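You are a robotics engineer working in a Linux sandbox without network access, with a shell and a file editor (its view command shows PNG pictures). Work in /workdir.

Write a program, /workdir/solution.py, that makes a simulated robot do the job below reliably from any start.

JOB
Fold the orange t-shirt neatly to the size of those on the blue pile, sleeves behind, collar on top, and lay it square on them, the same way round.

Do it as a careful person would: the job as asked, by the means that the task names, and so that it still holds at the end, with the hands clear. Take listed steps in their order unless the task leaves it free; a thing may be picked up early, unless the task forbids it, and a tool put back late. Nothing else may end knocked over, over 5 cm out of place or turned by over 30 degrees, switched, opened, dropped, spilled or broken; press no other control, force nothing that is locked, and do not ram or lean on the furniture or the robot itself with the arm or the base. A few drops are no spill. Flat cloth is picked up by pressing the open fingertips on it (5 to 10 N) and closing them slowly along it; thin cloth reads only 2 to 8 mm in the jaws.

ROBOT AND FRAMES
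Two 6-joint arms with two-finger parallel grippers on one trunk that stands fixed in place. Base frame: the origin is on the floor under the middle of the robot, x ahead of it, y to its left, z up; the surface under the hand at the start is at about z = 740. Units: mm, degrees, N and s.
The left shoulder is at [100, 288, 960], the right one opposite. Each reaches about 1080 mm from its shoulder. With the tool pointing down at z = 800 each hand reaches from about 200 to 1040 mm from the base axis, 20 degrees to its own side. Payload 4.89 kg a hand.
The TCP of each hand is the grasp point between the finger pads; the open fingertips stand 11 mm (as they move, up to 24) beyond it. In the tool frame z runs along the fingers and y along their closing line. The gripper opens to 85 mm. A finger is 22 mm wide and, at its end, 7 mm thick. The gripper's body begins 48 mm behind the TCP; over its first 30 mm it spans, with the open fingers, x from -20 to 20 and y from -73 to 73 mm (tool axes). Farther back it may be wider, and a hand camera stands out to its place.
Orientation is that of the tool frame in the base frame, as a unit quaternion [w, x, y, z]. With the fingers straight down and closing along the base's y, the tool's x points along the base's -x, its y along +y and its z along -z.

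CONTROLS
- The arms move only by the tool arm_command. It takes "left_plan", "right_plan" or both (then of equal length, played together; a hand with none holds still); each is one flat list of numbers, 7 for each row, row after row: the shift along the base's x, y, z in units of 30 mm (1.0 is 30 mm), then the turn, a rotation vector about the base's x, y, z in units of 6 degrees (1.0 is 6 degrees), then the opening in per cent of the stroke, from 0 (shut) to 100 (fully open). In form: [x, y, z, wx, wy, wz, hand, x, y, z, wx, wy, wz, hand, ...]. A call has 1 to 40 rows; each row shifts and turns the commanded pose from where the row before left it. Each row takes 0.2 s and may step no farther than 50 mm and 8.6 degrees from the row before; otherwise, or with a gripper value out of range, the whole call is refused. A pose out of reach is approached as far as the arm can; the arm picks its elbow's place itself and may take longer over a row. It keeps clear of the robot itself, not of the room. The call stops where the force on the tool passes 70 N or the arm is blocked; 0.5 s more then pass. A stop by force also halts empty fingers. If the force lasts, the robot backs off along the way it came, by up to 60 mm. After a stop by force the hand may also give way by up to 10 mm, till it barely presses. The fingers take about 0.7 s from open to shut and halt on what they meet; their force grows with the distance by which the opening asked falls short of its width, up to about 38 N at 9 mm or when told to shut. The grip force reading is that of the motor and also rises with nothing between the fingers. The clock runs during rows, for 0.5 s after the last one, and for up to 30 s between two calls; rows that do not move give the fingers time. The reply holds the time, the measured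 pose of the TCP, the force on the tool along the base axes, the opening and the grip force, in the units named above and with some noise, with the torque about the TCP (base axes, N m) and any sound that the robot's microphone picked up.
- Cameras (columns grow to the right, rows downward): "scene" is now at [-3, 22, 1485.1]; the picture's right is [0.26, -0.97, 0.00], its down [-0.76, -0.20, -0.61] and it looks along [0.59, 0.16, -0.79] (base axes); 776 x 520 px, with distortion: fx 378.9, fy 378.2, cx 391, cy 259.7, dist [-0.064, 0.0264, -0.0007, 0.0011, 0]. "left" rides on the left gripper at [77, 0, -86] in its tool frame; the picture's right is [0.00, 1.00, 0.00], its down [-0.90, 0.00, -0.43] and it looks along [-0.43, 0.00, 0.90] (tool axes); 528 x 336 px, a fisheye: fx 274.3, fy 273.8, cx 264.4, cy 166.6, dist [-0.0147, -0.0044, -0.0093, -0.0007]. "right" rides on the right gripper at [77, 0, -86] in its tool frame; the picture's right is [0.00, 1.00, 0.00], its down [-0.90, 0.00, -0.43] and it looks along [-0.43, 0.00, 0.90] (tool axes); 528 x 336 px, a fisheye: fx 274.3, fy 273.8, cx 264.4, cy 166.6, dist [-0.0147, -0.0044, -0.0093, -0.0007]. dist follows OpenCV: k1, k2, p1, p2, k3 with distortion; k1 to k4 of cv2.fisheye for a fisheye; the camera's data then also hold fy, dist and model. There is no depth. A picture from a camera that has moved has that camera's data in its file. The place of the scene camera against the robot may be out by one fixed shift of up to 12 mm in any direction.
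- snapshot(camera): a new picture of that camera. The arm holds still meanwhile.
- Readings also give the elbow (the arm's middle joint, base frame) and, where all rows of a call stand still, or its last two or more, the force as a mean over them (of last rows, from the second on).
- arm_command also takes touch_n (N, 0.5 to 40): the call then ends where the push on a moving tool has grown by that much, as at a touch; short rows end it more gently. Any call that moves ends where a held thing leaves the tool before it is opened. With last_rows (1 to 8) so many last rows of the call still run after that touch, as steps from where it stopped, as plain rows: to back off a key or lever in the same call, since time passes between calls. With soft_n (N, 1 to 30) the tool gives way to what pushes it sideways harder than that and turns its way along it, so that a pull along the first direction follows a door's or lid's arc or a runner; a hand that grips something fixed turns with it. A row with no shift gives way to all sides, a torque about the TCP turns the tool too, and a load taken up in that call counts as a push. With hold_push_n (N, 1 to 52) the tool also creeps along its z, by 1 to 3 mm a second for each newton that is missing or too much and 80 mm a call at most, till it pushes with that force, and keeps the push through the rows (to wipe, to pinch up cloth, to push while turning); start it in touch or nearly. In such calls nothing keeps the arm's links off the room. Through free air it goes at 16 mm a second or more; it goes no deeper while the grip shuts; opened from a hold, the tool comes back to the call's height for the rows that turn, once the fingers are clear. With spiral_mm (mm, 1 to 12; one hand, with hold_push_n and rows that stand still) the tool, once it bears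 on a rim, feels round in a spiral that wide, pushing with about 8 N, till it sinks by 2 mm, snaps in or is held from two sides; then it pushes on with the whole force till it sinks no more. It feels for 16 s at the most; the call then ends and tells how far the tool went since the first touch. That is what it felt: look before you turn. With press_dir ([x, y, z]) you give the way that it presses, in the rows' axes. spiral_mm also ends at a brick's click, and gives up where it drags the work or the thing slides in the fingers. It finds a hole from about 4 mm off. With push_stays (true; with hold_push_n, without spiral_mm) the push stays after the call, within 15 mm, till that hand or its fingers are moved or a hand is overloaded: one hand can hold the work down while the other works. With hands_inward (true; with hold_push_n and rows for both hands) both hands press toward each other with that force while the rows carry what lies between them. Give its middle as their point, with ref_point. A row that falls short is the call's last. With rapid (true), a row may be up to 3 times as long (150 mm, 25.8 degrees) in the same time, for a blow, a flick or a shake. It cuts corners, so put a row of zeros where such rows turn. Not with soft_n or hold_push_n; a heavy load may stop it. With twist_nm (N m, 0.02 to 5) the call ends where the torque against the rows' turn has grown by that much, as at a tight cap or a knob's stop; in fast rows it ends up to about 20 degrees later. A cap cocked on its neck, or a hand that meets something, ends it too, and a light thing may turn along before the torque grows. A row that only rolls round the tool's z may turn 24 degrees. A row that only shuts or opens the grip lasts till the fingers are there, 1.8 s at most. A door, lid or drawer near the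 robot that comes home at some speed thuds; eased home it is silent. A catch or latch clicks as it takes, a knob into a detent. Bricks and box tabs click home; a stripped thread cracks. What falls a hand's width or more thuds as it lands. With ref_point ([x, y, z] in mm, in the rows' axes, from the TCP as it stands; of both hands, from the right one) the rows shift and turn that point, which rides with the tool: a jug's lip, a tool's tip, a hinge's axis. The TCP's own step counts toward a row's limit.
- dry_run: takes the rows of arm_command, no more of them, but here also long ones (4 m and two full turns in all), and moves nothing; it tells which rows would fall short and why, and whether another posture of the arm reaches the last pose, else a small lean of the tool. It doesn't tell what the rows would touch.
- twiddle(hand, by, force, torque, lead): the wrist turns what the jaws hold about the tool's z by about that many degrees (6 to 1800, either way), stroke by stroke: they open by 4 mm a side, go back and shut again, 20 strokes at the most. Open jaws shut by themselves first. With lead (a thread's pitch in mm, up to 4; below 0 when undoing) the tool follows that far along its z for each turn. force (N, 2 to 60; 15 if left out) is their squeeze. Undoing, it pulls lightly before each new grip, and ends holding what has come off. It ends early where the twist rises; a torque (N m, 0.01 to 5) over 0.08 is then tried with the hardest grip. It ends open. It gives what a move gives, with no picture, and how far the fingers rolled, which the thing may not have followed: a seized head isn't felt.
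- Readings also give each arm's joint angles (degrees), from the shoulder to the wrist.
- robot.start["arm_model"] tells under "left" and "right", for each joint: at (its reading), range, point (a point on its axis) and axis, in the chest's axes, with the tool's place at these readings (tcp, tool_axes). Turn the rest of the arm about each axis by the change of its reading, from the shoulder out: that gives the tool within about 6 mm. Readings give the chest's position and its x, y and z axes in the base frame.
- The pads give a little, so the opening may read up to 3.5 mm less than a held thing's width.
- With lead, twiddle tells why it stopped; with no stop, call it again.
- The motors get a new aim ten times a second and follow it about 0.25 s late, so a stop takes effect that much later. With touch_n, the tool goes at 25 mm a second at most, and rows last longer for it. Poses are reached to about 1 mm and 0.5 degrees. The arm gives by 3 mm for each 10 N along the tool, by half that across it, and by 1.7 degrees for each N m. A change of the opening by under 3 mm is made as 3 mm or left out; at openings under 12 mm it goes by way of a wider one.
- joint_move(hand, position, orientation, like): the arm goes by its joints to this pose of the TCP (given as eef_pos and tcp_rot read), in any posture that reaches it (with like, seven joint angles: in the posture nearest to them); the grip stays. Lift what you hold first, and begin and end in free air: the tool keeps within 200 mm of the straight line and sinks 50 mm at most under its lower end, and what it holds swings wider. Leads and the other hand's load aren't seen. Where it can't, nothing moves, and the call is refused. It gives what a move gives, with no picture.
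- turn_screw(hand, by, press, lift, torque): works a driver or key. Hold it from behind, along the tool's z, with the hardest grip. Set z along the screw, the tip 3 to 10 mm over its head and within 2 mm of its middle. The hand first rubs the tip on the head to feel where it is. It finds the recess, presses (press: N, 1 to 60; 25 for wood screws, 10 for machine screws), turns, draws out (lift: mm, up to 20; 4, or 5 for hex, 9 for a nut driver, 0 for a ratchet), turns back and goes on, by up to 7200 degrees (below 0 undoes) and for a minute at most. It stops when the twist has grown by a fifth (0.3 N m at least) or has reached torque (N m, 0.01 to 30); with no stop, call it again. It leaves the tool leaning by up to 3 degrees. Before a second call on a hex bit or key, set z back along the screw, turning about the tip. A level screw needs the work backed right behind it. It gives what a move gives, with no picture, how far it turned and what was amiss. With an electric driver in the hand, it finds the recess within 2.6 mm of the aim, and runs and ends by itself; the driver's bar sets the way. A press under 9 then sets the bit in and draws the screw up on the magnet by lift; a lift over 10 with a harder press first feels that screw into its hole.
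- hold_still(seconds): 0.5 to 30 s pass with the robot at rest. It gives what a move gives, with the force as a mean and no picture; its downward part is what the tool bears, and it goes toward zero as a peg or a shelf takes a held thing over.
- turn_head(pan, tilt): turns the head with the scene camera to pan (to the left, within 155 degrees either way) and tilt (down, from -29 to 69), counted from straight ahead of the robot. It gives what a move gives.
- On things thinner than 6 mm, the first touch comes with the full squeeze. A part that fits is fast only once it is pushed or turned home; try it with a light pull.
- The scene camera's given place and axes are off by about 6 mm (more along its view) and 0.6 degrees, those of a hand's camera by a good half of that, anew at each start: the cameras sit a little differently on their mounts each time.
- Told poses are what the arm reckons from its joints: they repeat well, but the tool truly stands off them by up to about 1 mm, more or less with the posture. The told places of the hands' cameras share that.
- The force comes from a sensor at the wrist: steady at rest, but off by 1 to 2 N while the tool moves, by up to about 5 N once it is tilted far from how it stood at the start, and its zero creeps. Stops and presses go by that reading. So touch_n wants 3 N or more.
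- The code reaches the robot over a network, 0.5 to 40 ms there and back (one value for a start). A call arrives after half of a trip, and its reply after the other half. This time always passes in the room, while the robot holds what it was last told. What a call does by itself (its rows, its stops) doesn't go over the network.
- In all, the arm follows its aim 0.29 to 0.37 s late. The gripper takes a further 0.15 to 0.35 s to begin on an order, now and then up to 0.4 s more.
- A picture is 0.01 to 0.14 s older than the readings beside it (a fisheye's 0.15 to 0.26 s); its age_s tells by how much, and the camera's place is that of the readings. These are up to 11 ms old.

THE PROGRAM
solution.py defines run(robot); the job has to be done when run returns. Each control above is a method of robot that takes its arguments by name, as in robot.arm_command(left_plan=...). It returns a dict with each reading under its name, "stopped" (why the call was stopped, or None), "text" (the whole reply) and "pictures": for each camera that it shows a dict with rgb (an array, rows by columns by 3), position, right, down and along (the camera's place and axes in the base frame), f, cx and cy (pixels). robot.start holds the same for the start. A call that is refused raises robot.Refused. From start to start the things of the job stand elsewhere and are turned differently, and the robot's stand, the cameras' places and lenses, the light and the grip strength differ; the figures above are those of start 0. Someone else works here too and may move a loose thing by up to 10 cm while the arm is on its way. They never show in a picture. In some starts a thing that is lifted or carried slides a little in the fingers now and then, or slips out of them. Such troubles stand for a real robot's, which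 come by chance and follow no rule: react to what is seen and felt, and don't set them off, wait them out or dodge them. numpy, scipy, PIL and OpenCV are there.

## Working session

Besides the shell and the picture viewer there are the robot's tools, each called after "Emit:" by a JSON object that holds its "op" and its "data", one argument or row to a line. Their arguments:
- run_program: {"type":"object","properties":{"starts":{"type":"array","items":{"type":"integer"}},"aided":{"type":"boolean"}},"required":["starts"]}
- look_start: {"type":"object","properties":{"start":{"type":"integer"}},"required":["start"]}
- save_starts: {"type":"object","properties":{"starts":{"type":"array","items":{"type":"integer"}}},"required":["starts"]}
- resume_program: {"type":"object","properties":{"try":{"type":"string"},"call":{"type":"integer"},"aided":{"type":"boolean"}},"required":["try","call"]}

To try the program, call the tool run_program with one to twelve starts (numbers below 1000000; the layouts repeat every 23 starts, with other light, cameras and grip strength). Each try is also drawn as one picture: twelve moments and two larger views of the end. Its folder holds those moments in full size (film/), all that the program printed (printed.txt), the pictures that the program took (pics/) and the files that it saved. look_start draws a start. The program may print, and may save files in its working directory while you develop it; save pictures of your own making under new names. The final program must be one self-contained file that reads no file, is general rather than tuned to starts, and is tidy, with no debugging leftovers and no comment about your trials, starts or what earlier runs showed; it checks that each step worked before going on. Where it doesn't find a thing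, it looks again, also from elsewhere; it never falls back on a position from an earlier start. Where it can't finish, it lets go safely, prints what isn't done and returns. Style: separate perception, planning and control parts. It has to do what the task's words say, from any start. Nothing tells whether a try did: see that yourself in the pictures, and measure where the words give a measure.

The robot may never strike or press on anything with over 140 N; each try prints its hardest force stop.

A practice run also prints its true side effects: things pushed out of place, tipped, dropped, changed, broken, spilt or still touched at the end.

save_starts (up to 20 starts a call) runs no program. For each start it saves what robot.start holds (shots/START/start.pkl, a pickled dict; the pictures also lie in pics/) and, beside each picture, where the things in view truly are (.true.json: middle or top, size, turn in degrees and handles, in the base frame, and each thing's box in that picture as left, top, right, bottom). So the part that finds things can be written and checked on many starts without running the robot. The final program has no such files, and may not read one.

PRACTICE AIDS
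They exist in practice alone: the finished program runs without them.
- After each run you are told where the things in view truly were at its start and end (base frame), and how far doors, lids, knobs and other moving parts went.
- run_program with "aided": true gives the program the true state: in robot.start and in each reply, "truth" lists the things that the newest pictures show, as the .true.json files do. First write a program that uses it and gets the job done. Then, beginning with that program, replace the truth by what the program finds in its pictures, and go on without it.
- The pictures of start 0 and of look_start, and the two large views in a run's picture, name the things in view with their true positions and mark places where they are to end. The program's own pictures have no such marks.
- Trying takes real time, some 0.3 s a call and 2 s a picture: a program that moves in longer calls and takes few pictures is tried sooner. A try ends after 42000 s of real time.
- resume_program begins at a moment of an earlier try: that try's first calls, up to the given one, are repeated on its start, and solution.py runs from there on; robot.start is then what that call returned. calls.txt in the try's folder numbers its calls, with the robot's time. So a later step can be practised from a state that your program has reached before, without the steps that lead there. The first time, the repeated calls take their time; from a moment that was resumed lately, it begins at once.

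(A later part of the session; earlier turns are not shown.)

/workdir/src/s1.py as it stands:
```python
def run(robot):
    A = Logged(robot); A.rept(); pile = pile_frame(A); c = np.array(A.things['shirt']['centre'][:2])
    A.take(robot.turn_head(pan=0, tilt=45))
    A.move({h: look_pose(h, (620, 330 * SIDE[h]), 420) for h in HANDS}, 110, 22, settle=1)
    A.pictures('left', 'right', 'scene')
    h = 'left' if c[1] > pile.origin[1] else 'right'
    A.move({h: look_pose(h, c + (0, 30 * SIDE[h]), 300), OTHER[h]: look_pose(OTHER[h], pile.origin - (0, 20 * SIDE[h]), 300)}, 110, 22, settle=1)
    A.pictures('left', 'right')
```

```bash
cd /workdir; cat f/d_plan.py f/e_act.py
```

```text
# ---------------------------------------------------------------- Planning

def shoulder(hand):
    return np.array([60.0, 420.0 * SIDE[hand], 960.0])


def bearing(hand, xy):
    """The direction in which the arm reaches out to a place; as a yaw, the middle of the wrist's range."""
    return angle(np.asarray(xy)[:2] - shoulder(hand)[:2]) + 12 * SIDE[hand]


def tool_down(yaw=0.0, lean=(0.0, 0.0)):
    """Fingers down. At yaw 0 they close along y, the camera toward the robot; they point along lean (degrees)."""
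    return (Rotation.from_rotvec([lean[1], -lean[0], 0], degrees=True)
            * Rotation.from_euler("z", yaw, degrees=True) * Rotation.from_quat([0, 1, 0, 0]))


class Pose:
    """The fingertips' place, the tool's yaw and lean, and the opening in mm (None: as it is)."""

    def __init__(self, tip, yaw, lean=(0.0, 0.0), opening=None):
        self.tip, self.yaw, self.lean, self.opening = np.array(tip, float), float(yaw), np.array(lean, float), opening

    def rotation(self):
        return tool_down(self.yaw, self.lean)

    def but(self, shift=(0, 0, 0), **changes):
        return Pose(**{**vars(self), "tip": self.tip + shift, **changes})


class Posture:
    """Where an arm's links stand, elbow up, for a pose of its tool. Its stretch spans upper arm and forearm."""

    def __init__(self, hand, pose):
        self.tip, self.axes = pose.tip, pose.rotation().as_matrix()
        self.base, forward = shoulder(hand), self.axes[:, 2]
        self.wrist = self.tip - (242 + TIP) * forward
        reach = self.wrist - self.base
        swing = angle(reach) + SIDE[hand] * np.degrees(np.arcsin(min(134 / np.hypot(*reach[:2]), 1)))
        out, across = np.append(heading(swing), 0), np.append(heading(swing + 90), 0)
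        self.knuckle = self.wrist - 100 * unit(np.cross(forward, across))
        ahead, up = (self.knuckle - self.base) @ out, self.knuckle[2] - self.base[2]
        self.stretch = np.hypot(ahead, up)
        rise = np.arctan2(up, ahead) + np.arccos(np.clip((425 ** 2 + self.stretch ** 2 - 392 ** 2) / (850 * self.stretch), -1, 1))
        self.elbow = self.base + 425 * (np.cos(rise) * out + [0, 0, np.sin(rise)])
        self.forearm_end = self.base + ahead * out + [0, 0, up]
        self.inset = -138 * SIDE[hand] * across

    def on_tool(self, x, y, z):
        return self.tip + self.axes @ [x, y, z - TIP]

    def rods(self, opening):
        """The arm and its gripper as rods (end, end, radius)."""
        tool = self.on_tool
        rods = [(self.base + self.inset, self.elbow + self.inset, 70), (self.elbow + self.inset, self.elbow, 75),
                (self.elbow, self.forearm_end, 52), (self.forearm_end, self.knuckle, 55), (self.knuckle, self.wrist, 55),
                (self.wrist, tool(0, 0, -140), 50), (tool(0, 0, -140), tool(0, 0, -75), 40), (tool(60, 0, -105), tool(85, 0, -100), 30)]
        for side in (1, -1):
            pad = side * (opening / 2 + 5)
            rods += [(tool(0, pad, TIP - 10 - opening / 8), tool(0, pad, -20), 14), (tool(0, pad + 8 * side, -25), tool(0, 55 * side, -65), 22)]
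        return rods

    def feasible(self):
        """Whether the arm gets there, with its camera clear of the table."""
        return 232 < self.stretch < 803 and self.on_tool(85, 0, -100)[2] > TABLE_Z + 45


def within_reach(hand, pose, limit=790):
    """The pose, leant outward or inward as far as the arm needs, and turned no farther than the wrist goes."""
    middle = bearing(hand, pose.tip)
    pose = pose.but(yaw=np.clip(pose.yaw, middle - 150, middle + 150))
    for _ in range(32):
        stretch = Posture(hand, pose).stretch
        if 240 < stretch < limit:
            break
        pose = pose.but(lean=pose.lean + heading(middle) * (3 if stretch > 500 else -3))
    return pose


def viewpoint(hand, xy, height):
    """A pose that has the hand's camera at that height over a place, or aimed at it from as near as it gets."""
    inward = unit(shoulder(hand)[:2] - xy)
    for back in range(0, 600, 15):
        lean = np.degrees(np.arctan(-back * inward / height)) - (13, 0)
        camera = above(xy + back * inward - (15, 0), height)
        pose = Pose(camera - tool_down(0, lean).apply([77, 0, -86 - TIP]), 0, lean, 85.0)
        if Posture(hand, pose).stretch < 785:
            break
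    return pose


def resting(hand):
    return Pose(above((520, 450 * SIDE[hand]), 320), 0)


def on_pile(pile, xy, margin=0.0):
    return (np.abs(pile.local(xy)) < PILE_SIZE / 2 + margin).all(-1)


def rim(pile):
    return pile.place(box(*PILE_SIZE)[0])


class Grip:
    """A pinch: the fingertips come down around centre and close along across.

    outward is the side of the gripped cloth that faces away from the other hand once it hangs.
    """
    thickness = base = scoop = 0.0
    yaw, spins = None, (0,)
    press, least = 7.0, 1.2  # the force on the cloth (N), and the least that the jaws should then read

    def approach(self, hand):
        """The pose in which the open fingers just touch, with the least lean that the arm allows."""
        middle = bearing(hand, self.centre) if self.yaw is None else self.yaw
        choices = product(self.spins, range(-39, 40, 3), range(-12, 13, 3))
        for spin, sway, tilt in sorted(choices, key=lambda c: (c[0] / 4) ** 2 + c[1] ** 2 + 3 * (c[2] - self.scoop) ** 2):
            across = heading(angle(self.across) + spin)
            height = self.base + 2 + 0.2 * self.thickness + np.sin(np.radians(np.abs([sway, tilt]))) @ (11, self.opening / 2)
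            pose = Pose(above(self.centre, height), middle + wrap(angle(across) + 90 - middle, 180),
                        sway * leftward(across) - tilt * across, self.opening)
            if Posture(hand, pose).feasible() and Posture(hand, pose.but((0, 0, 80))).feasible():
                return pose
        raise Setback("the cloth is out of the %s hand's reach" % hand)

    def deepen(self):
        """Takes in more cloth, after a pinch that did not hold."""


class TopGrip(Grip):
    """A pinch into the middle of the cloth that lies on the pile."""
    opening, spins, base, thickness = 50.0, range(-90, 91, 15), PILE_HEIGHT, 20.0

    def __init__(self, pile):
        self.centre, self.across, self.outward = pile.origin, pile.axes[1], pile.axes[0]

    def aim(self, view):
        points = view.blob(self.centre)
        points = points[np.linalg.norm(points - self.centre, axis=1) < 70]
        if len(points) < 50:
            raise Setback("the cloth is not where it was")
        self.centre = points.mean(0)


class TipGrip(Grip):
    """A pinch around a tip of the cloth."""
    opening, spins = 40.0, range(-75, 91, 15)

    def __init__(self, tip, outward):
        self.centre, self.across, self.outward = tip - 17 * outward, leftward(outward), outward

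    @classmethod
    def farthest(cls, points, way):
        """The grip of the tip that lies farthest along a way."""
        depth = (points @ way).max() - points @ way
        tip = points[depth < 8].mean(0)
        near = points[(depth < 45) & (np.linalg.norm(points - tip, axis=1) < 70)]
        return cls(tip, unit(tip - near.mean(0) + 2 * way) if len(near) else way)

    def aim(self, view):
        points = view.blob(self.centre)
        points = points[np.linalg.norm(points - self.centre, axis=1) < 60]
        if len(points) < 50 or ((points - self.centre) @ self.outward).max() > 55:
            raise Setback("the cloth's tip is not where it was")
        self.centre = self.farthest(points, self.outward).centre


class EdgeGrip(Grip):
    """A pinch across an edge of the cloth: one finger comes down by gap beside it, the other by bite on it.

    across is that edge's normal. At a corner, end is the normal of the other edge, which is margin away.
    """

    def __init__(self, edge, across, end=None, margin=16.0, bite=24.0, gap=7.0, **more):
        self.edge, self.across, self.outward = edge, across, across
        self.end, self.margin, self.bite, self.gap = end, margin, bite, gap
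        vars(self).update(more)

    @property
    def centre(self):
        return self.edge - self.across * (self.bite - self.gap) / 2

    @property
    def opening(self):
        return self.bite + self.gap

    def aim(self, view):
        def offset(point, normal):
            offsets, clear = view.edges(point + np.outer([-6, 0, 6], leftward(normal)), np.array([normal] * 3), 22)
            return normal * np.median(offsets) * (np.median(clear) > 0.55)

        for _ in range(2):
            self.edge = self.edge + offset(self.edge, self.across)
            if self.end is not None:
                self.edge = self.edge + offset(self.edge - 0.8 * self.bite * self.across + self.margin * self.end, self.end)
        if view.at(self.edge - np.outer([10, 20, 30], self.across)).max() < -0.3:
            raise Setback("the cloth's edge is not where it was")

    def deepen(self):
        self.bite += 8


def choose_corner(points, hand, pile, hint):
    """The grip of a tip that stands out, away from the pile, on the hand's own side or near a hint."""
    middle = points.mean(0)
    offsets = points - middle
    score = np.linalg.norm(offsets, axis=1)
    score += 0.25 * SIDE[hand] * offsets[:, 1] if hint is None else -0.8 * np.linalg.norm(points - hint, axis=1)
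    score -= 300 * on_pile(pile, points, 40) + 3 * np.maximum(np.linalg.norm(points - shoulder(hand)[:2], axis=1) - 990, 0)
    tip = points[score.argmax()]
    near = points[np.linalg.norm(points - tip, axis=1) < 60]
    return TipGrip.farthest(near, unit(tip - middle))


def pair(frame, yaws, along, height, span, lean=(0.0, 0.0)):
    """Poses of both hands, span apart across a frame."""
    return {hand: within_reach(hand, Pose(above(frame.place((along, frame.side(hand) * span / 2)), height), yaws[hand], lean))
            for hand in HANDS}


def together(poses):
    return {hand: [both[hand] for both in poses] for hand in HANDS}


class Layout:
    """Where the work is done: in a lane on the free side of the pile, which the lead hand works on."""

    def __init__(self, table, pile, lead=None):
        self.table = table
        self.lead = lead or ("left" if pile.origin[1] < (table[2] + table[3]) / 2 else "right")
        self.other, self.free = OTHER[self.lead], SIDE[self.lead]
        self.pile_rim = rim(pile)
        self.y = self.free * max((self.free * self.pile_rim[:, 1]).max() + 285, 0)
        self.x = max(table[0] + 30, 425)
        # The last fold turns the shirt over, so it is laid out the opposite way to those on the pile.
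        self.turn = 0 if pile.axes[0][0] < 0 else 180
        near, far = Frame((self.x, self.y), 180), Frame((self.x + 350, self.y), 0)
        self.first_lay, self.second_lay = (near, far) if self.turn == 0 else (far, near)

    def rope(self, hand):
        """The way on which one hand lays the hanging shirt down across the lane, as (place, height)."""
        x = max(self.table[0] + 140, 570)
        way = ((-200, 600), (-185, 500), (170, 130), (330, 20)) if hand == self.lead else ((60, 600), (50, 500), (-120, 150), (-200, 20))
        return [(np.array([x, self.y + self.free * y]), height) for y, height in way]

    def folding_place(self):
        """The shirt's frame that keeps it on the table and off the pile, and asks the least of the arms."""
        corners = np.array([(-5, 60), (-5, 180), SLEEVE_TIP + (0, 15), SLEEVE_END + (10, 20), (330, 190)])
        corners = np.vstack([corners, mirror(corners)])
        # Along, to the side, and the reach that the arm has there without leaning; how much that counts.
        tasks = np.array([(FOLD, 85, 880, 3), (155, 235, 900, 2), (150, -25, 900, 1), (325, 160, 880, 0.5), (-DRAG, 160, 760, 0.4)])

        def cost(frame):
            places = frame.place(corners)
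            total = 0.12 * (frame.turn - self.turn) ** 2 + 0.02 * abs(frame.origin[1] - self.y)
            total += 10 * np.maximum(np.array(self.table)[[0, 2]] + 25 - places, 0).sum()
            total += 10 * np.maximum(places + 25 - np.array(self.table)[[1, 3]], 0).sum()
            pile = frame.local(self.pile_rim)
            needed = np.interp(pile[:, 0], [-220, -120, -20, 220, 260, 350, 400], [0, 200, 280, 285, 220, 220, 0])
            total += 10 * max((needed - np.abs(pile[:, 1])).max(), 0)
            for hand in HANDS:
                hands = frame.place(mirror(tasks[:, :2], frame.side(hand)))
                reach = np.linalg.norm(hands - shoulder(hand)[:2], axis=1)
                total += (np.maximum(reach - tasks[:, 2], 0) + np.maximum(385 - reach, 0) + np.maximum(385 - hands[:, 0], 0)) @ tasks[:, 3]
            return total

        start = self.x + (0 if self.turn == 0 else 300)
        choices = product(range(-20, 181, 20), range(-100, 61, 20), range(-20, 21, 5))
        return min((Frame((start + dx, self.y + self.free * dy), self.turn + turn) for dx, dy, turn in choices), key=cost)


def side_fold(hand, start, shirt, grip, height, slant):
    """The arc that takes a pinched cuff over to the other side, and the way in which the hand then leaves.

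    At its end the fingers point back by slant, so that the cuff falls flat.
    """
    side = shirt.side(hand)
    held = mirror(shirt.local(start.tip[:2] - grip.opening / 2 * grip.across), side)
    end = above(shirt.place((held[0], side * (2 * CREASE + 17 - held[1]))), height)
    onward = shirt.direction(mirror(shirt.axes @ grip.across))
    spin, rise = wrap(angle(onward) - angle(grip.across), 180), 0.31 * distance(start.tip, end)
    arc = []
    for t in np.linspace(0, np.pi, 7)[1:]:
        part = (1 - np.cos(t)) / 2
        tip = start.tip + (end - start.tip) * part + [0, 0, rise * np.sin(t)]
        arc.append(within_reach(hand, Pose(tip, start.yaw + spin * t / np.pi, start.lean * (1 - part) - slant * part * onward)))
    return arc, onward


def stacking(pile, yaws, length, span, depths, slant=0):
    """Each hand's poses that set the hanging package's collar end on the pile's and lower the rest along it.

    depths tell how much of its length each hand has gathered. The fingers come to point back by slant,
    or by as much of it as the arms have room for.
    """
    start, lean, paths = -length / 2 - 20, -slant * pile.axes[0], {}
    for hand in HANDS:
        hanging = length - depths[hand]
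        end = start + hanging
        way = ((start - 15, hanging + 42, 0), (start - 3, hanging - 5, 0), (start + 0.4 * hanging, 0.68 * hanging, 0.3),
               (end - 35, 60, 0.7), (end - 3, 20, 1), (end + 25, 15, 1), (end + 56, 15, 1))
        *paths[hand], leaving = [pair(pile, yaws, along, PILE_HEIGHT + height, span, part * lean)[hand] for along, height, part in way]
        if slant > 0 and np.any(leaving.lean != lean):
            return stacking(pile, yaws, length, span, depths, slant - 6)
    return paths


def landing(pile, shirt):
    """Where to aim the package, whose collar end lands a little toward the side that it comes from."""
    side = np.sign(pile.local(shirt.origin)[1])
    return pile.moved(0, -3 * side, 2 * side)


def pats(hand, pile):
    """Poses in which the open fingertips press the shirt on the pile flat."""
    middle = bearing(hand, pile.origin)
    spots = [(along, left) for along, way in ((-65, 1), (0, -1), (62, 1)) for left in (25 * way, -25 * way)]
    return [within_reach(hand, Pose(above(pile.place(spot), PILE_HEIGHT + 1), middle + wrap(pile.turn - middle, 180), opening=85.0))
            for spot in spots]


def stacking_place(table, pile, shirt):
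    """The pile's frame, slid toward the robot and the folded shirt as far as both hands need to reach over it."""
    yaws = {hand: wrap(pile.turn, 180) - 90 * SIDE[hand] for hand in HANDS}
    toward = np.sign([-pile.axes[0][0], pile.local(shirt.origin)[1]])
    best, least = pile, np.inf
    for slide in sorted(product(range(0, 241, 20), range(0, 181, 20)), key=sum):
        place = pile.moved(*toward * slide)
        overhang = table[0] - rim(place)[:, 0].min()
        cost = 0.5 * sum(slide) + 40 * np.count_nonzero(slide) + any(slide) * 0.25 * max(overhang, 0) ** 2
        if cost >= least or inside((-20, 280, -130, 130), shirt.local(rim(place))).any():
            continue
        paths = stacking(landing(place, shirt), yaws, 245, 185, dict.fromkeys(HANDS, 20))
        cost += max(8 * max(np.linalg.norm(pose.lean) - easy, 0) + 1000 * (not Posture(hand, pose).feasible())
                    for hand in HANDS for pose, easy in zip(paths[hand], (55, 49, 40, 30, 22, 20)))
        if cost < least:
            best, least = place, cost
    return best


def push(pile, axis, by):
    """A hand, its poses and how far they slide the pile along one of its axes: by, or as much of it as the hand can."""
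    way = pile.axes[axis] * np.sign(by)
    strokes = []
    for hand in HANDS:
        poses, done = [], 0.0
        yaw = bearing(hand, pile.origin) + wrap(angle(way) - bearing(hand, pile.origin), 180)
        for along in [-30, *np.linspace(0, abs(by), 6)]:
            place = pile.origin + way * (along - PILE_SIZE[axis] / 2 - 9)
            options = (Pose(above(place, abs(lean) / 6 - 6), yaw, way * lean, 85.0) for lean in (21, 14, 28, 7, 0, -7, -14, -21))
            pose = next((p for p in options if Posture(hand, p).feasible() and Posture(hand, p.but((0, 0, 100))).feasible()), None)
            if pose is None:
                break
            poses.append(pose)
            done = max(along, 0)
        merit = done + sum(pose.lean @ way for pose in poses) / 10 - distance(pile.origin, shoulder(hand)) / 100
        strokes.append((merit, hand, poses, done * np.sign(by)))
    return max(strokes, key=lambda stroke: stroke[0])[1:]


# ---------------------------------------------------------------- Control

class Arms:
    """Moves both hands through poses, and takes pictures."""

    def __init__(self, robot):
        self.robot, self.reading = robot, robot.start
        self.opening = {hand: self.width(hand) if self.width(hand) > 15 else 0.0 for hand in HANDS}

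    def width(self, hand):
        return self.reading[hand + "_gripper_width"]

    def force(self, hand):
        return np.array(self.reading[hand + "_wrist_force"], float)

    def holds(self, hand):
        return self.opening[hand] == 0 and self.width(hand) > 0.6

    def pose(self, hand):
        w, x, y, z = self.reading[hand + "_tcp_rot"]
        rotation = Rotation.from_quat([x, y, z, w])
        forward = rotation.apply([0, 0, 1])
        tip = np.array(self.reading[hand + "_eef_pos"], float) + TIP * forward
        lean = unit(forward[:2]) * np.degrees(np.arccos(np.clip(-forward[2], -1, 1)))
        yaw = -(tool_down(0, lean).inv() * rotation).as_rotvec(degrees=True)[2]
        middle = bearing(hand, tip)
        return Pose(tip, middle + wrap(yaw - middle), lean)

    def move(self, paths, step=48.0, settle=0):
        """Takes the hands through lists of poses (None: stay), side by side, and tells whether they arrived."""
        paths = {hand: path if isinstance(path, list) else [path] for hand, path in paths.items()}
        now, rows = {hand: self.pose(hand) for hand in paths}, {hand: [] for hand in paths}
        for k in range(max(map(len, paths.values()))):
            goal = {hand: path[k] if k < len(path) and path[k] else now[hand] for hand, path in paths.items()}
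            count = max(self._rows_needed(now[hand], goal[hand], step) for hand in paths)
            for hand in paths:
                if goal[hand].opening is not None:
                    self.opening[hand] = goal[hand].opening
                rows[hand] += self._rows(now[hand], goal[hand], count, self.opening[hand])
            now = goal
        for hand in paths:
            rows[hand] += [[0.0] * 6 + rows[hand][-1][6:]] * settle
        for first in range(0, max(map(len, rows.values())), 40):
            plans = {hand + "_plan": np.ravel(rows[hand][first:first + 40]).tolist() for hand in rows}
            self.reading = self.robot.arm_command(rapid=step > 48, **plans)
            if self.reading["stopped"]:
                break
        return all(np.linalg.norm(self.pose(hand).tip - now[hand].tip) < 15 for hand in paths)

    @staticmethod
    def _rows_needed(a, b, step):
        tilt = np.linalg.norm(b.lean - a.lean)
        way = np.linalg.norm(b.tip - a.tip) + TIP * np.radians(tilt)
        turn = abs(b.yaw - a.yaw) * (1 + tilt / 400) + tilt
        return int(max(1, np.ceil(way / step), np.ceil(turn / (step / 5 if step > 48 else 8))))

    @staticmethod
    def _rows(a, b, count, opening):
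        parts = np.linspace(0, 1, count + 1)
        turns = [tool_down(a.yaw + t * (b.yaw - a.yaw), a.lean + t * (b.lean - a.lean)) for t in parts]
        places = [a.tip + t * (b.tip - a.tip) - TIP * turn.apply([0, 0, 1]) for t, turn in zip(parts, turns)]
        return [[*((places[i + 1] - places[i]) / 30), *((turns[i + 1] * turns[i].inv()).as_rotvec(degrees=True) / 6),
                 min(100.0, opening / 0.85)] for i in range(count)]

    def turn_head(self, pan, tilt):
        self.reading = self.robot.turn_head(pan=pan, tilt=tilt)

    def pictures(self, *cameras):
        bodies = [rod for hand in HANDS for rod in Posture(hand, self.pose(hand)).rods(self.width(hand))]
        return [dict(self.robot.snapshot(camera=name)["pictures"][name], bodies=bodies) for name in cameras]

    def look(self, places, height):
        """Pictures from the hands' cameras over the given places, the hands kept apart."""
        places = {hand: np.array(xy, float) for hand, xy in places.items()}
        if len(places) == 2:
            gap = max(270 - places["left"][1] + places["right"][1], 0)
            places = {hand: xy + (0, SIDE[hand] * gap / 2) for hand, xy in places.items()}
        self.move({hand: viewpoint(hand, xy, height) for hand, xy in places.items()}, 110, 1)
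        return self.pictures(*places)


class Hands(Arms):
    """Pinches, carries and lets go of cloth."""

    def __init__(self, robot):
        super().__init__(robot)
        self.twist = dict.fromkeys(HANDS, 0.0)

    def reach(self, paths, step=48.0, settle=0):
        """A move that has to arrive, and with whatever the hands hold."""
        holding = [hand for hand in HANDS if self.holds(hand)]
        arrived = self.move(paths, step, settle)
        for hand in holding:
            if self.opening[hand] == 0 and not self.holds(hand):
                raise Setback("the cloth slipped out of the %s hand" % hand)
        if not arrived:
            raise Setback("a hand did not get where it should")

    def pinch(self, grips, table, tries=3):
        """Aims each grip from just above it, presses the open fingertips on the cloth and closes them."""
        for deeper in range(tries):
            touch = {hand: grip.approach(hand) for hand, grip in grips.items()}
            self.reach({hand: pose.but((0, 0, 80)) for hand, pose in touch.items()}, 110, 1)
            for (hand, grip), picture in zip(grips.items(), self.pictures(*grips)):
                grip.aim(TopView([picture], around(grip.centre, 140), table, height=2 + grip.base + grip.thickness, cell=1.5))
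                touch[hand] = within_reach(hand, touch[hand].but(tip=np.append(grip.centre, touch[hand].tip[2] - deeper)), 808)
                self.twist[hand] = touch[hand].yaw - angle(grip.outward)
            idle = {hand: self.force(hand)[2] for hand in grips}
            self.reach({hand: [pose.but((0, 0, z)) for z in (44, 32, 20, 8, 0)] for hand, pose in touch.items()})
            rise = {hand: np.clip(0.3 * (self.force(hand)[2] - idle[hand] - grip.press), -2.5 - 0.2 * grip.thickness, 8)
                    for hand, grip in grips.items()}
            self.move({hand: self.pose(hand).but((0, 0, rise[hand]), opening=0.0) for hand in grips})
            if max(map(self.width, grips)) > 13:
                self.move({hand: self.pose(hand) for hand in grips})
            grips = {hand: grip for hand, grip in grips.items()
                     if not self.holds(hand) or (self.width(hand) < grip.least and deeper < tries - 1)}
            if not grips:
                return
            self.move({hand: [self.pose(hand).but(opening=30.0), self.pose(hand).but((0, 0, 60))] for hand in grips}, 60)
            for grip in grips.values():
                grip.deepen()
        raise Setback("the fingers did not get hold of the cloth")

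    def release(self, ways, brush=0.0):
        """Opens the hands and takes them away and up; first, level, by brush, to stroke the cloth flat."""
        paths = {}
        for hand, way in ways.items():
            pose = self.pose(hand)
            steps = ((brush / 2, 0), (brush, 0)) if brush else ((8, 12),)
            paths[hand] = [pose.but(opening=24.0)] + [within_reach(hand, pose.but((*(way * along), up)))
                                                      for along, up in (*steps, (brush + 12, 45), (brush + 12, 110))]
        self.move(paths)

    def facing(self, hand, outward):
        """The yaw that turns the outer side of the held cloth that way."""
        yaw = self.pose(hand).yaw
        return yaw + wrap(self.twist[hand] + angle(outward) - yaw)

    def yaws(self, frame):
        return {hand: self.facing(hand, frame.side(hand) * frame.axes[1]) for hand in HANDS}

    def span(self):
        return distance(self.pose("left").tip, self.pose("right").tip)

    def tension(self):
        """How hard the cloth draws the hands together, apart from the sensors' offset."""
        return (self.force("right") - self.force("left")) @ unit(self.pose("left").tip - self.pose("right").tip) / 2

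    def tauten(self, poses):
        """Takes the hands apart through pairs of poses until the cloth between them is taut.

        Returns how many steps that took and by how much the tension grew.
        """
        slack = self.tension()
        for steps, both in enumerate(poses, 1):
            self.reach(both)
            if self.tension() > slack + 0.7:
                break
        return steps, self.tension() - slack

    def hang(self, frame, along, height, span, step):
        """Lifts the cloth to hang across a frame and spreads it by steps until it is just taut. Returns the yaws and the span."""
        yaws = self.yaws(frame)
        top = pair(frame, yaws, along, height, span)
        now = {hand: self.pose(hand) for hand in HANDS}
        lifted = {hand: within_reach(hand, pose.but((*(0.3 * (top[hand].tip - pose.tip)[:2]), max(200 + TABLE_Z - pose.tip[2], 0))))
                  for hand, pose in now.items()}
        self.reach(together([lifted, top]), 80, 1)
        steps, tension = self.tauten([pair(frame, yaws, along, height, span + step * k) for k in range(1, 8)])
        return yaws, span + step * (steps - np.clip(0.4 * (tension - 1.5), 0, 1))

    def lay(self, frame, length, span):
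        """Lets the cloth hang taut and draws it down onto the table. Returns where the hands end."""
        yaws, span = self.hang(frame, -length - 50, length + 50, span, 25)
        way = ((-length - 35, length - 5), (-0.45 * length, 0.33 * length), (-50, 28), (0, 14))
        self.reach(together([pair(frame, yaws, along, height, span) for along, height in way]))
        return {hand: self.pose(hand).tip[:2] for hand in HANDS}
```

```bash
cd /workdir; cat f/g_job.py; cat f/z_debug.py
```

```text
# ---------------------------------------------------------------- The job

class Job:
    """The steps of the job. Each checks its result and raises Setback if the shirt has to be taken up anew."""

    def __init__(self, robot):
        self.hands = Hands(robot)
        self.table = self.pile = self.layout = None
        self.home = None  # where the pile stood before it was slid
        self.hint = None  # near which place the shirt is best taken up

    def attempt(self):
        if self.layout is None or not self.hands.holds(self.layout.lead):
            self.take_corner()
        self.take_opposite_corner()
        self.take_sleeves()
        self.take_hem()
        shirt, grips = self.take_cuffs(self.fold_in_half())
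        self.fold_sides(shirt, grips)
        self.stack(shirt)
        self.smooth()
        self.inspect()

    def view(self, pictures, height=2.0):
        """The shirt as the pictures show it. Notes it if they also show that the pile has been moved."""
        self.follow_pile(pictures)
        return TopView(pictures, self.table, self.table, orange, height)

    def follow_pile(self, pictures):
        if self.pile:
            self.place_pile(track_pile(pictures, self.pile))

    def place_pile(self, pile):
        self.pile, self.layout = pile, Layout(self.table, pile, self.layout and self.layout.lead)

    def survey(self):
        """Finds the table, the pile and the shirt, from further places if need be. Returns the last two."""
        pictures = []
        for pan, x, y in ((0, 620, 330), (25, 850, 400), (-25, 500, 200)):
            self.hands.turn_head(pan, 45)
            pictures += self.hands.look({hand: (x, y * SIDE[hand]) for hand in HANDS}, 540) + self.hands.pictures("scene")
            self.table = self.table or find_table(pictures)
            if self.table:
                pile, shirt = find_pile(pictures, self.table), find_shirt(pictures, self.table)
                if shirt is not None and (pile is not None or self.pile):
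                    self.follow_pile(pictures)
                    return pile, shirt
        raise Setback("the pile or the shirt is not to be seen")

    def measure_pile(self, near):
        """Looks at the pile from above, from other places too if need be."""
        hand = "left" if near[1] > (self.table[2] + self.table[3]) / 2 else "right"
        for shift, height in (((0, 0), 420), ((-50, 0), 340), ((40, 50 * SIDE[hand]), 500)):
            picture, = self.hands.look({hand: near + shift}, height)
            pile = measure_pile(picture, near, self.pile and self.pile.turn)
            if pile:
                return self.place_pile(pile)
        raise Setback("the pile is not seen clearly")

    def take_corner(self):
        hands = self.hands
        pile, shirt = self.survey()
        if self.pile is None:
            self.measure_pile(pile)
        lead, other = self.layout.lead, self.layout.other
        if on_pile(self.pile, shirt, 40).mean() > 0.75:
            hands.move({lead: resting(lead), other: viewpoint(other, self.pile.origin, 420)}, 110)
            hands.pinch({other: TopGrip(self.pile)}, self.table)
            self.put_down(other)
            _, shirt = self.survey()
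        target = shirt.mean(0) if self.hint is None else (shirt.mean(0) + self.hint) / 2
        hands.move({other: resting(other), lead: viewpoint(lead, target, 420)}, 110, 1)
        points = self.view(hands.pictures(lead), 6).blob(shirt.mean(0))
        hint, self.hint = self.hint, None
        if len(points) < 1000:
            raise Setback("the shirt is not seen clearly")
        hands.pinch({lead: choose_corner(points, lead, self.pile, hint)}, self.table)

    def lay_rope(self, hand, watch):
        """Lets the shirt hang from one hand and lays it down at full length; the other hand goes to watch."""
        hands, way = self.hands, self.layout.rope(hand)
        yaw = hands.facing(hand, way[-1][0] - way[0][0])
        top, *down = [within_reach(hand, Pose(above(place, height), yaw)) for place, height in way]
        pose = hands.pose(hand)
        lifted = within_reach(hand, pose.but((0, 0, max(TABLE_Z + 250 - pose.tip[2], 0))))
        hands.reach({hand: [lifted, top], OTHER[hand]: [None, resting(OTHER[hand])]}, 80, 1)
        hands.reach({hand: down, OTHER[hand]: [None, None, watch]}, 48, 1)

    def put_down(self, hand):
        """Lays down the shirt that one hand holds and lets go. Its far end is then a corner to take it up by."""
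        self.lay_rope(hand, None)
        self.hands.release({hand: np.array([0.0, SIDE[hand]])})
        self.hint = self.layout.rope(hand)[0][0] + (0, 60 * self.layout.free)

    def take_opposite_corner(self):
        lead, other = self.layout.lead, self.layout.other
        way = np.array([0.0, SIDE[other]])
        self.lay_rope(lead, viewpoint(other, self.layout.rope(lead)[0][0] - 60 * way, 450))
        points = self.view(self.hands.pictures(other), 4).blob()
        if len(points) < 1000:
            points = self.view(self.hands.look({other: self.layout.rope(lead)[0][0]}, 540) + self.hands.pictures("scene"), 4).blob()
        if len(points) < 1000:
            raise Setback("the shirt's far end is not to be seen")
        grip = TipGrip.farthest(points, way)
        if on_pile(self.pile, grip.centre, 25):
            raise Setback("the shirt's far end lies at the pile")
        if distance(grip.centre, self.hands.pose(lead).tip) < 370:
            self.hands.release({lead: -way})
            self.hint = grip.centre
            raise Setback("the shirt hung doubled")
        self.hands.pinch({other: grip}, self.table)

    def take_sleeves(self):
        hands, lead, other, laid = self.hands, self.layout.lead, self.layout.other, self.layout.first_lay
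        ends = hands.lay(laid, 320, min(hands.span() - 10, 490))
        hands.release({other: unit(laid.direction((1, laid.side(other))))})
        view = self.view(hands.look({other: laid.place((-190, 60 * laid.side(other)))}, 520))
        sleeves = find_sleeves(view, laid, ends)
        if sleeves is None or distance(sleeves[lead][0], ends[lead]) > 60:
            hands.release({lead: unit(laid.direction((1, laid.side(lead))))})
        if sleeves is None:
            self.hint = find_trailing_corner(view, laid)
            raise Setback("the shirt did not open out")
        hands.pinch({hand: TipGrip(*sleeves[hand]) for hand in HANDS if not hands.holds(hand)}, self.table)

    def take_hem(self):
        hands, laid = self.hands, self.layout.second_lay
        ends = hands.lay(laid, 360, 425)
        hands.release({hand: unit(laid.direction((1, laid.side(hand)))) for hand in HANDS})
        self.hint = ends[self.layout.lead]
        shirt, match = find_skirt(self.view(hands.look(dict.fromkeys(HANDS, laid.place((-220, 0))), 500)), laid)
        if match < 0.45:
            raise Setback("the shirt's hem does not lie flat")
        self.hint = None
        hands.pinch({hand: EdgeGrip(shirt.place(mirror(HEM - (16, 0), shirt.side(hand))), shirt.side(hand) * shirt.axes[1], shirt.axes[0])
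                     for hand in HANDS}, self.table)

    def fold_in_half(self):
        """Draws the shirt onto the table collar first and takes its hem back onto its shoulders. Returns the shirt's frame."""
        hands, place = self.hands, self.layout.folding_place()
        yaws, span = hands.hang(place, -DRAG, LENGTH + 40, 305, 10)
        way = ((20 - DRAG, LENGTH - 6), (200 - DRAG, 325), (375 - DRAG, 200), (325, 200), (255, 170))
        watch = {hand: within_reach(hand, pose.but(yaw=pose.yaw - 62 * place.side(hand), lean=(-9, -8 * SIDE[hand])))
                 for hand, pose in pair(place, yaws, 200, 155, span).items()}
        hands.reach(together([pair(place, yaws, along, height, span) for along, height in way] + [watch]), 48, 1)
        view = self.view(hands.pictures(*HANDS))
        collar, match = find_collar(view, place.moved(15))
        shirt = Frame(collar.origin, angle(place.place((325, 0)) - collar.origin)) if match > 0.5 else place.moved(15)
        yaws, end = hands.yaws(shirt), 2 * FOLD - LENGTH + 30
        hands.reach(together([pair(shirt, yaws, along, height, span) for along, height in ((end + 90, 120), (end + 25, 55), (end, 14))]))
        hands.release({hand: unit(shirt.direction((-1, 2 * shirt.side(hand)))) for hand in HANDS})
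        if match > 0.5 and shows_front(view, collar):
            self.hint = shirt.place(mirror(SLEEVE_TIP, shirt.side(self.layout.other)))
            raise Setback("the shirt lies face up")
        self.hint = shirt.place(mirror(SLEEVE_TIP, shirt.side(self.layout.lead)))
        if match <= 0.5:
            raise Setback("the shirt's collar does not lie flat")
        return shirt

    def take_cuffs(self, shirt):
        """Pinches both sleeves. Returns the shirt's frame and the grips."""
        view = self.view(self.hands.look(dict.fromkeys(HANDS, shirt.place((130, 0))), 450))
        shirt, match = find_halved(view, shirt)
        cuffs = {hand: find_cuff(view, shirt, shirt.side(hand)) for hand in HANDS}
        if match < 0.35 or None in cuffs.values():
            raise Setback("the halved shirt does not lie flat")
        grips = {hand: EdgeGrip(*cuff) for hand, cuff in cuffs.items()}
        self.hands.pinch(grips, self.table)
        self.hint = None
        return shirt, grips

    def fold_sides(self, shirt, grips):
        """One hand holds its cuff while the other takes its side over the middle; then the first follows."""
        hands, lead, other = self.hands, self.layout.lead, self.layout.other
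        for hand, height, slant in ((lead, 16, 0), (other, 25, 33)):
            arc, onward = side_fold(hand, hands.pose(hand), shirt, grips[hand], height, slant)
            hands.reach({hand: arc}, 60)
            hands.release({hand: onward}, 40)
            if hand == lead:
                hands.move({lead: viewpoint(lead, shirt.place((120, 430 * shirt.side(lead))), 420)}, 110)

    def slide_pile(self, goal, axes):
        """Pushes the pile to a place, along one of its axes after the other, with the open fingers low on its side."""
        hands = self.hands
        for axis in np.repeat(axes, 2):
            by = self.pile.local(goal)[axis]
            hand, poses, done = push(self.pile, axis, by)
            if abs(done) < 15:
                continue
            start, way = poses[0], self.pile.axes[axis]
            hands.move({OTHER[hand]: resting(OTHER[hand]), hand: [None, within_reach(hand, start.but((0, 0, 160)))]}, 110)
            hands.reach({hand: [start.but((0, 0, 45)), start]}, 24)
            if not hands.move({hand: poses[1:]}, 18):
                done += (hands.pose(hand).tip - poses[-1].tip)[:2] @ way
            hands.move({hand: [within_reach(hand, hands.pose(hand).but((*(-np.sign(by) * away * way), up)))
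                               for away, up in ((25, 6), (40, 160))]}, 60)
            self.place_pile(Frame(self.pile.origin + done * way, self.pile.turn))
        if distance(self.pile.origin, goal) > 30:
            raise Setback("the pile could not be slid")

    def stack(self, shirt):
        """Takes the package by its folded end and lays it over onto the pile, slid into reach if need be."""
        hands, lead, other = self.hands, self.layout.lead, self.layout.other
        self.measure_pile(self.pile.origin)
        goal = stacking_place(self.table, self.pile, shirt).origin
        if distance(goal, self.pile.origin) > 15:
            self.home = self.home or self.pile
            self.slide_pile(goal, (0, 1))
            self.measure_pile(self.pile.origin)
        due = shirt.moved(PILE_SIZE[0] / 2)
        hands.move({other: viewpoint(other, self.pile.origin, 420), lead: viewpoint(lead, due.origin, 420)}, 110, 1)
        pictures = hands.pictures(lead, other)
        self.follow_pile(pictures)
        measures = measure_folded(pictures[0], due, self.table, 12)
        if measures is None:
            raise Setback("the folded shirt is not to be seen")
        package, (length, width), _ = measures
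        if np.abs((length, width) - PILE_SIZE).max() > 30:
            raise Setback("the folded shirt measures %.0f by %.0f mm" % (length, width))
        fold = package.moved(length / 2)
        grips = {}
        for hand in HANDS:
            side = fold.side(hand)
            grips[hand] = EdgeGrip(fold.place((0, side * (width / 2 - 22))), fold.axes[0], side * fold.axes[1], 20, 29, 7,
                                   outward=side * fold.axes[1], thickness=8, scoop=9, yaw=-90 * SIDE[hand], press=10, least=3.0)
        hands.pinch(grips, self.table)
        span, yaws, depths = hands.span(), hands.yaws(fold), {hand: grip.bite - 8 for hand, grip in grips.items()}
        lift = together([pair(fold, yaws, along, height, span + wider)
                         for along, height, wider in ((-15, 30, 3), (-80, 160, 10), (-190, length + 30, 16))])
        aim = landing(self.pile, shirt)
        over = stacking(aim, hands.yaws(aim), length, span + 18, depths)
        hands.reach({hand: lift[hand] + over[hand][:1] for hand in HANDS}, 70, 1)
        self.follow_pile(hands.pictures(*HANDS))
        aim = landing(self.pile, shirt)
        hands.reach(stacking(aim, hands.yaws(aim), length, span + 18, depths, 36), 40)
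        hands.release(dict.fromkeys(HANDS, self.pile.axes[0]), 30)

    def smooth(self):
        """Pats the shirt flat on the pile."""
        hands, lead, other = self.hands, self.layout.lead, self.layout.other
        poses = pats(other, self.pile)
        hands.move({lead: resting(lead), other: [None, poses[0].but((0, 0, 100))]}, 110)
        for pose in poses:
            hands.move({other: [pose.but((0, 0, 55)), pose.but((0, 0, 18)), pose]})
            hands.move({other: pose.but((0, 0, 55))}, 60)

    def inspect(self):
        """Measures the shirt against the pile under it."""
        measures = measure_folded(*self.hands.look({self.layout.other: self.pile.origin}, 460), self.pile, self.table, PILE_HEIGHT + 8)
        if measures is None:
            raise Setback("the shirt is not on the pile")
        middle, size, stray = measures
        off = (np.abs(self.pile.local(middle.origin)) + np.abs(size - PILE_SIZE) / 2).max()
        print("The shirt measures %.0f by %.0f mm and lies within %.0f mm of the pile's edges." % (*size, off))
        if max(*np.abs(size - PILE_SIZE), off) > 22 or stray > 16:
            raise Setback("the shirt does not lie square on the pile")

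    def recover(self, keep):
        """After a setback, leaves the shirt in the lead hand if that still holds it and may keep it, else on the table."""
        hands = self.hands
        holder = self.layout and next((hand for hand in (self.layout.lead, self.layout.other) if hands.holds(hand)), None)
        free = {hand: unit(shoulder(hand)[:2] - hands.pose(hand).tip[:2]) for hand in HANDS
                if hand != holder and (hands.opening[hand] == 0 or hands.pose(hand).tip[2] < TABLE_Z + 100)}
        if free:
            hands.release(free)
        if holder and not (keep and holder == self.layout.lead):
            try:
                self.put_down(holder)
            except Setback as setback:
                print("Setback: %s." % setback)
                hands.release({holder: np.array([0.0, SIDE[holder]])})

    def leave(self):
        """Pushes the pile back to where it stood, and takes the hands away."""
        try:
            if self.home:
                self.slide_pile(self.home.origin, (1, 0))
        except Setback as setback:
            print("Not done: the pile is not back in its place, as %s." % setback)
        self.hands.move({hand: resting(hand) for hand in HANDS}, 110)


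def run(robot):
    job, last = Job(robot), None
    for tries_left in reversed(range(ATTEMPTS)):
        try:
            job.attempt()
            break
        except (Setback, robot.Refused) as setback:
            print("Setback: %s." % setback)
            job.recover(keep=tries_left > 0 and str(setback) != last)
            last = str(setback)
    else:
        print("Not done: the shirt does not lie folded on the pile.")
    job.leave()


# ---- development only
import pickle, time, inspect
LIMIT = 3600
T0 = time.time(); DBG = open('debug.txt', 'w')
def dbg(*a): DBG.write(' '.join(map(str, a)) + '\n'); DBG.flush()
def fmt(x):
    if isinstance(x, Frame): return 'F(%.0f,%.0f,%.1f)' % (*x.origin, x.turn)
    if isinstance(x, np.ndarray): return str(x.round(1).tolist()).replace(' ', '') if x.size < 6 else 'pts%d@%s' % (len(x), fmt(x.mean(0)))
    if isinstance(x, (tuple, list)): return '(' + ','.join(map(fmt, x)) + ')'
    if isinstance(x, dict): return '{' + ','.join(k[0] + ':' + fmt(v) for k, v in x.items()) + '}'
    return '%.3g' % x if isinstance(x, float) else str(x)
def spy(name):
    f = globals()[name]
    def g(*a):
        r = f(*a); dbg('     ', name, fmt(r)); return r
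    globals()[name] = g
for _n in 'find_table find_pile measure_pile find_sleeves find_trailing_corner find_skirt find_collar find_cuff find_halved measure_folded stacking_place seam_depth'.split(): spy(_n)
_track = track_pile
def track_pile(p, pile):
    r = _track(p, pile)
    if r is not pile: dbg('      PILE MOVED', fmt(pile), fmt(r)); print('PILE MOVED', fmt(pile), fmt(r))
    return r
def spy_aim(C):
    f = C.aim
    def aim(s, v):
        c = s.centre.copy(); f(s, v); dbg('      aim', fmt(c), fmt(s.centre - c))
    C.aim = aim
spy_aim(TipGrip); spy_aim(EdgeGrip)
_fp = Layout.folding_place
def _fp2(s): r = _fp(s); dbg('      folding_place', fmt(r)); return r
Layout.folding_place = _fp2
class Proxy:
    def __init__(s, robot): s.r, s.start, s.Refused, s.log, s.n, s.last = robot, robot.start, robot.Refused, [], 0, None
    def truth(s, r):
        T = r.get('truth'); T = (T['things'] if isinstance(T, dict) else T) or []
        for t in T:
            if 'orange' in t['name']:
                o = str(np.array(t['own_corners']).astype(int).tolist()).replace(' ', '') + ' neck %s top %s' % (t['neck'], t['top_z'])
                if o != s.last: dbg('      truth', o); s.last = o
    def take(s, r):
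        s.n += 1; s.log.append({k: v for k, v in r.items() if k != 'pictures'}); A = Arms.__new__(Arms); A.reading = r
        tag = '/'.join([f.function for f in inspect.stack()[2:6] if f.function not in ('move', 'reach', 'attempt', 'run', '_run', '<dictcomp>')][:2][::-1])
        def one(h):
            p = A.pose(h); return '| %s y%.0f l%.0f F%s w%s' % (p.tip.round().astype(int).tolist(), p.yaw, np.linalg.norm(p.lean), r[h + '_wrist_force'], r[h + '_gripper_width'])
        dbg('#%d %s t%s W%.0f' % (s.n, tag, r['time_s'], time.time() - T0), (r['stopped'] or '')[:120], *[one(h).replace(', ', ',') for h in HANDS]); return r
    def arm_command(s, **k): return s.take(s.r.arm_command(**k))
    def turn_head(s, **k): return s.take(s.r.turn_head(**k))
    def snapshot(s, camera):
        r = s.r.snapshot(camera=camera); s.n += 1; s.log.append(dict(snap=camera, truth=r.get('truth'))); s.truth(r)
        pickle.dump(s.log, open('log.pkl', 'wb')); return r
class Cut(Exception): pass
_attempt, _inspect = Job.attempt, Job.inspect
def attempt(s):
    if time.time() - T0 > LIMIT: raise Cut
    _attempt(s)
def sideview(s):
    h, lead, free = s.hands, s.layout.lead, s.layout.free
    p = Pose(above(s.pile.origin + (0, 215 * free), 100), -90 * free, (0, -38 * free), 85.0)
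    h.move({s.layout.other: resting(s.layout.other), lead: [None, within_reach(lead, p.but((0, 60 * free, 120))), within_reach(lead, p)]}, 110, 1); h.pictures(lead)
    h.move({lead: [within_reach(lead, p.but((0, 60 * free, 120))), resting(lead)]}, 110)
def inspect2(s):
    try: _inspect(s)
    finally: sideview(s)
Job.attempt, Job.inspect = attempt, inspect2
_run = run
def run(robot):
    p = Proxy(robot); _print = print
    globals()['print'] = lambda *a: (_print('#%d' % p.n, *a), dbg('>>>', *a))
    try: _run(p)
    except Cut: print('cut')
    pickle.dump(p.log, open('log.pkl', 'wb'))
```

```bash
cd /workdir; cp -r f old/f_0215; cat /tmp/s1.py; echo ------; cat /tmp/t13.py; echo -----; cat /tmp/t5.py; echo ----; cat /tmp/s8.py; echo ----; cat /tmp/t7.py; ls runs | tail -50
```

```text
import sys,re; sys.path.insert(0,'/workdir/tools')
from ev import *
G=final(); globals().update({k:v for k,v in G.items() if k[0]!='_'})
def calls(run):
    log=pickle.load(open(f'/workdir/runs/{run}/log.pkl','rb')); first=0 if 'time_s' in log[0] and open(f'/workdir/runs/{run}/solution.py').read().count('resume driver') else 1
    fs=sorted(glob.glob(f'/workdir/runs/{run}/pics/*.png'),key=lambda f:int(os.path.basename(f).split('_')[0]))
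    ks=[i+first for i,l in enumerate(log) if 'snap' in l]; fs=fs[len(fs)-len(ks):]; out={}
    for k,f in zip(ks,fs):
        c=load(f); rd=next(l for l in log[k-first::-1] if 'snap' not in l); c['bodies']=bodies(G,rd); c['rd']=rd; out[k]=c
    return out
def found(run,name):
    last=0
    for l in open(f'/workdir/runs/{run}/debug.txt'):
        if l[0]=='#': last=int(l.split()[0][1:])
        m=re.match(r'\s+'+name+r' \(?F\(([-\d.]+),([-\d.]+),([-\d.]+)\)',l)
        if m: yield last,Frame(tuple(map(float,m.groups()[:2])),float(m.group(3)))
def local_image(pics,f,box=(-60,320,-320,320),h=2):
    a,b=np.meshgrid(np.arange(box[0],box[1],1.),np.arange(box[2],box[3],1.),indexing='ij'); xy=f.place(np.stack([a,b],-1)); P=np.dstack([xy,np.full_like(a,740+h)])
    ims=[cv2.remap(np.ascontiguousarray(c['rgb'][...,::-1]),project(c,P)[0],None,cv2.INTER_CUBIC) for c in pics]
    if len(ims)==1: return ims[0]
    near=np.linalg.norm(P-pics[0]['position'],axis=-1)<np.linalg.norm(P-pics[1]['position'],axis=-1)
    return np.where(near[...,None],ims[0],ims[1])
if __name__=='__main__':
  ims=[]
  for run in sys.argv[1:]:
    C=calls(run)
    for k,f in found(run,'find_halved'):
        pics=[C[k+1],C[k+2]]; im=local_image(pics,f).copy()
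        line=np.array([NECK,SLEEVE_TIP,SLEEVE_END,ARMPIT,(FOLD,173)]); line=np.vstack([line,mirror(line[::-1])])
        cv2.polylines(im,[(line[:,::-1]+(320,60)).astype(np.int32)],True,(0,255,0),1)
        v=TopView(pics,around(f.place((130,0)),400)); t=''
        for s in (-1,1):
            al=np.array([60,80,100,120,140,160,180]); o,c=v.edges(f.place(np.column_stack([al,np.full(7,220*s)])),np.tile(s*f.axes[1],(7,1)),60,10); t+=str((220+o).astype(int))
        print(run,k,t)
        cv2.putText(im,run+' #%d'%k,(4,14),0,.5,(255,0,0)); ims.append(im)
  save(ims,3)
------
from t1 import *
src=''.join(open(f).read() for f in sorted(glob.glob('/workdir/f/[a-y]_*.py')))
N={}; exec(src.replace('[140, 240, 253], [100, 200, 222]','[140, 240, 252, 254], [100, 200, 222, 241]'),N)
res=[]; tot=0
for d in sorted(glob.glob('/workdir/runs/02[1-9]*')+glob.glob('/workdir/runs/03*')):
    run=os.path.basename(d); n=int(run.split('start')[1]); T=tuple(TT[str(n%23)])
    if not os.path.exists(d+'/log.pkl'): continue
    C=calls(run)
    for k,c in C.items():
        if c['model']!='fisheye': continue
        tot+=1; b=table_tone(c,balanced(c['rgb']),T)
        if b[1]<252.3: continue
        h=c['position'][2]-740; B=around(c['position'][:2]+c['along'][:2]*h*0.7,0.8*h)
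        va=TopView([c],B,T,cell=h/190); vb=N['TopView']([c],B,T,cell=h/190)
        gain=((vb.map>0.1)&(va.map<=0.1)).mean()
        im=np.clip(vb.layers[0][0],0,255)[...,::-1].astype(np.uint8).copy()
        for v,col in ((va,(255,0,0)),(vb,(0,200,0))):
            cv2.drawContours(im,cv2.findContours((v.map>0.1).astype(np.uint8),cv2.RETR_LIST,cv2.CHAIN_APPROX_NONE)[0],-1,col,1)
        cv2.putText(im,run+' #%d %.1f'%(k,b[1]),(4,14),0,.5,(255,0,0)); res.append((gain,run,k,cv2.resize(im,(304,304))))
res.sort(key=lambda r:-r[0]); print(tot,len(res),[round(r[0],3) for r in res[:80]])
pickle.dump(res,open('t13.pkl','wb')); save([r[3] for r in res[:36]],6)
-----
from s1 import *
import json
ims=[]
for d in sorted(glob.glob('/workdir/runs/0[12]*')):
    run=os.path.basename(d)
    if not os.path.exists(d+'/debug.txt') or 'find_sleeves' not in open(d+'/debug.txt').read(): continue
    L=open(d+'/debug.txt').read().split('\n'); C=None
    for i,l in enumerate(L):
        if 'find_sleeves' not in l: continue
        j=max(k for k in range(i) if 'take_sleeves/lay' in L[k]); t=[x for x in L[j:i] if 'truth' in x]
        if not t: continue
        cs=np.array(json.loads(t[-1].split()[1])); tips=[np.array(json.loads(x)) for x in re.findall(r'\| (\[[-\d,]+\])',L[j])]; ws=re.findall(r' w([\d.]+)',L[j])
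        j0=max(k for k in range(j) if 'take_opposite_corner/pinch' in L[k]); w0=re.findall(r' w([\d.]+)',L[j0])
        span=distance(*tips); names='H0 H1 S1 S0'.split()
        held=[' '.join('%s:%d'%(names[k],distance(c,tp)) for k,c in enumerate(cs) if distance(c,tp)<80) for tp in tips]
        k=int(L[max(k for k in range(i) if L[k][:1]=='#')].split()[0][1:])+1
        print(run,k,'FAIL' if 'None' in l else 'ok  ','span %d'%span,w0,ws,held)
        if 'None' in l and 'start41' not in run:
            C=C or calls(run); im=C[k]['rgb'][...,::-1].copy(); cv2.putText(im,run+' #%d'%k,(4,14),0,.5,(255,0,0)); ims.append(im)
save(ims,3)
----
from s1 import *
for run in '020_start8 022_start34 023_start26 023_start30 024_start50 026_start65 026_start70'.split():
    C=calls(run)
    T={'020_start8':(207,992,-752,652)}.get(run) or eval(re.search(r'find_table (.*)',open(f'/workdir/runs/{run}/debug.txt').read()).group(1))
    H=list(found(run,'find_halved'))
    for k,f in H:
        v=TopView([C[k+1],C[k+2]],T,T); r=[find_cuff(v,f,s) for s in (-1,1)]
        print(run,k,[None if x is None else (f.local(x[0]).round(),(f.axes@x[1]).round(2)) for x in r])
    for k,f in found(run,'extent'):
        if k+1 in C and k+2 in C:
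            due=[h for kk,h in H if kk<k][-1][0:1] if 0 else [h for kk,h in H if kk<k][-1].moved(122)
            m,s,st=measure_folded(C[k+1],due,T,12); print('   package',due.local(m.origin),s,round(st))
    ks=[int(l.split()[0][1:]) for l in open(f'/workdir/runs/{run}/debug.txt') if l[0]=='#' and re.search(r'[ /]inspect ',l)]
    if ks:
        pile=list(found(run,'measure_pile'))[-1][1]; m,s,st=measure_folded(C[ks[-1]+1],pile,T,49); print('   stack',pile.local(m.origin),s,round(st))
----
from s1 import *
import json
TT=json.load(open('/workdir/tools/tables.json'))
ims=[]
for d in sorted(glob.glob('/workdir/runs/02[2-9]*')):
    run=os.path.basename(d)
    if not os.path.exists(d+'/debug.txt'): continue
    txt=open(d+'/debug.txt').read()
    print(run,re.findall(r'find_collar \(F\([^)]*\),([\d.]+)\)\n(?:#.*\n)*\s+seam_depth (\S+)',txt),end=' ')
    L=txt.split('\n'); C=None
    for i,l in enumerate(L):
        if 'The shirt measures' in l and run>'027':
            C=C or calls(run); j=max(k for k in range(i) if 'measure_folded' in L[k]); k=int(L[max(k for k in range(j) if L[k][:1]=='#')].split()[0][1:])+1
            f=[f for kk,f in found(run,'measure_folded') if kk==k-1][0]
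            v=TopView([C[k]],around(f.origin,250),None,orange,PILE_HEIGHT+15,1.5)
            collar = symmetric((-105, 62), (-85, 56), (-72, 48), (-64, 40), (-50, 30), (-44, 15), (-43, 0))
            scoop=symmetric((24, 62), (45, 55), (63, 42), (75, 22), (80, 0))
            print('| final %.3f %.3f rev %.3f'%(seam_depth(v,f,collar),seam_depth(v,f.moved(-122),scoop),seam_depth(v,f.moved(turn=180),collar)),end='')
            im=local_image([C[k]],f,(-150,150,-140,140),56); cv2.putText(im,run,(4,14),0,.5,(255,0,0)); ims.append(im)
    print()
save(ims,6)
014_start109
014_start110
014_start111
014_start112
014_start113
014_start114
015_start5
016_start13
016_start8
017_start8
018_start13
019_start8
020_start8
021_start27
021_start30
022_start26
022_start34
023_start26
023_start30
024_start47
024_start50
025_start19
026_start65
026_start70
027_start43
027_start59
028_start33
028_start44
028_start46
028_start49
029_start37
029_start38
029_start39
029_start41
029_start45
029_start48
029_start52
029_start53
030_start28
030_start31
030_start32
030_start35
030_start40
030_start41
030_start42
030_start48
030_start52
030_start57
030_start70
030_start73
```

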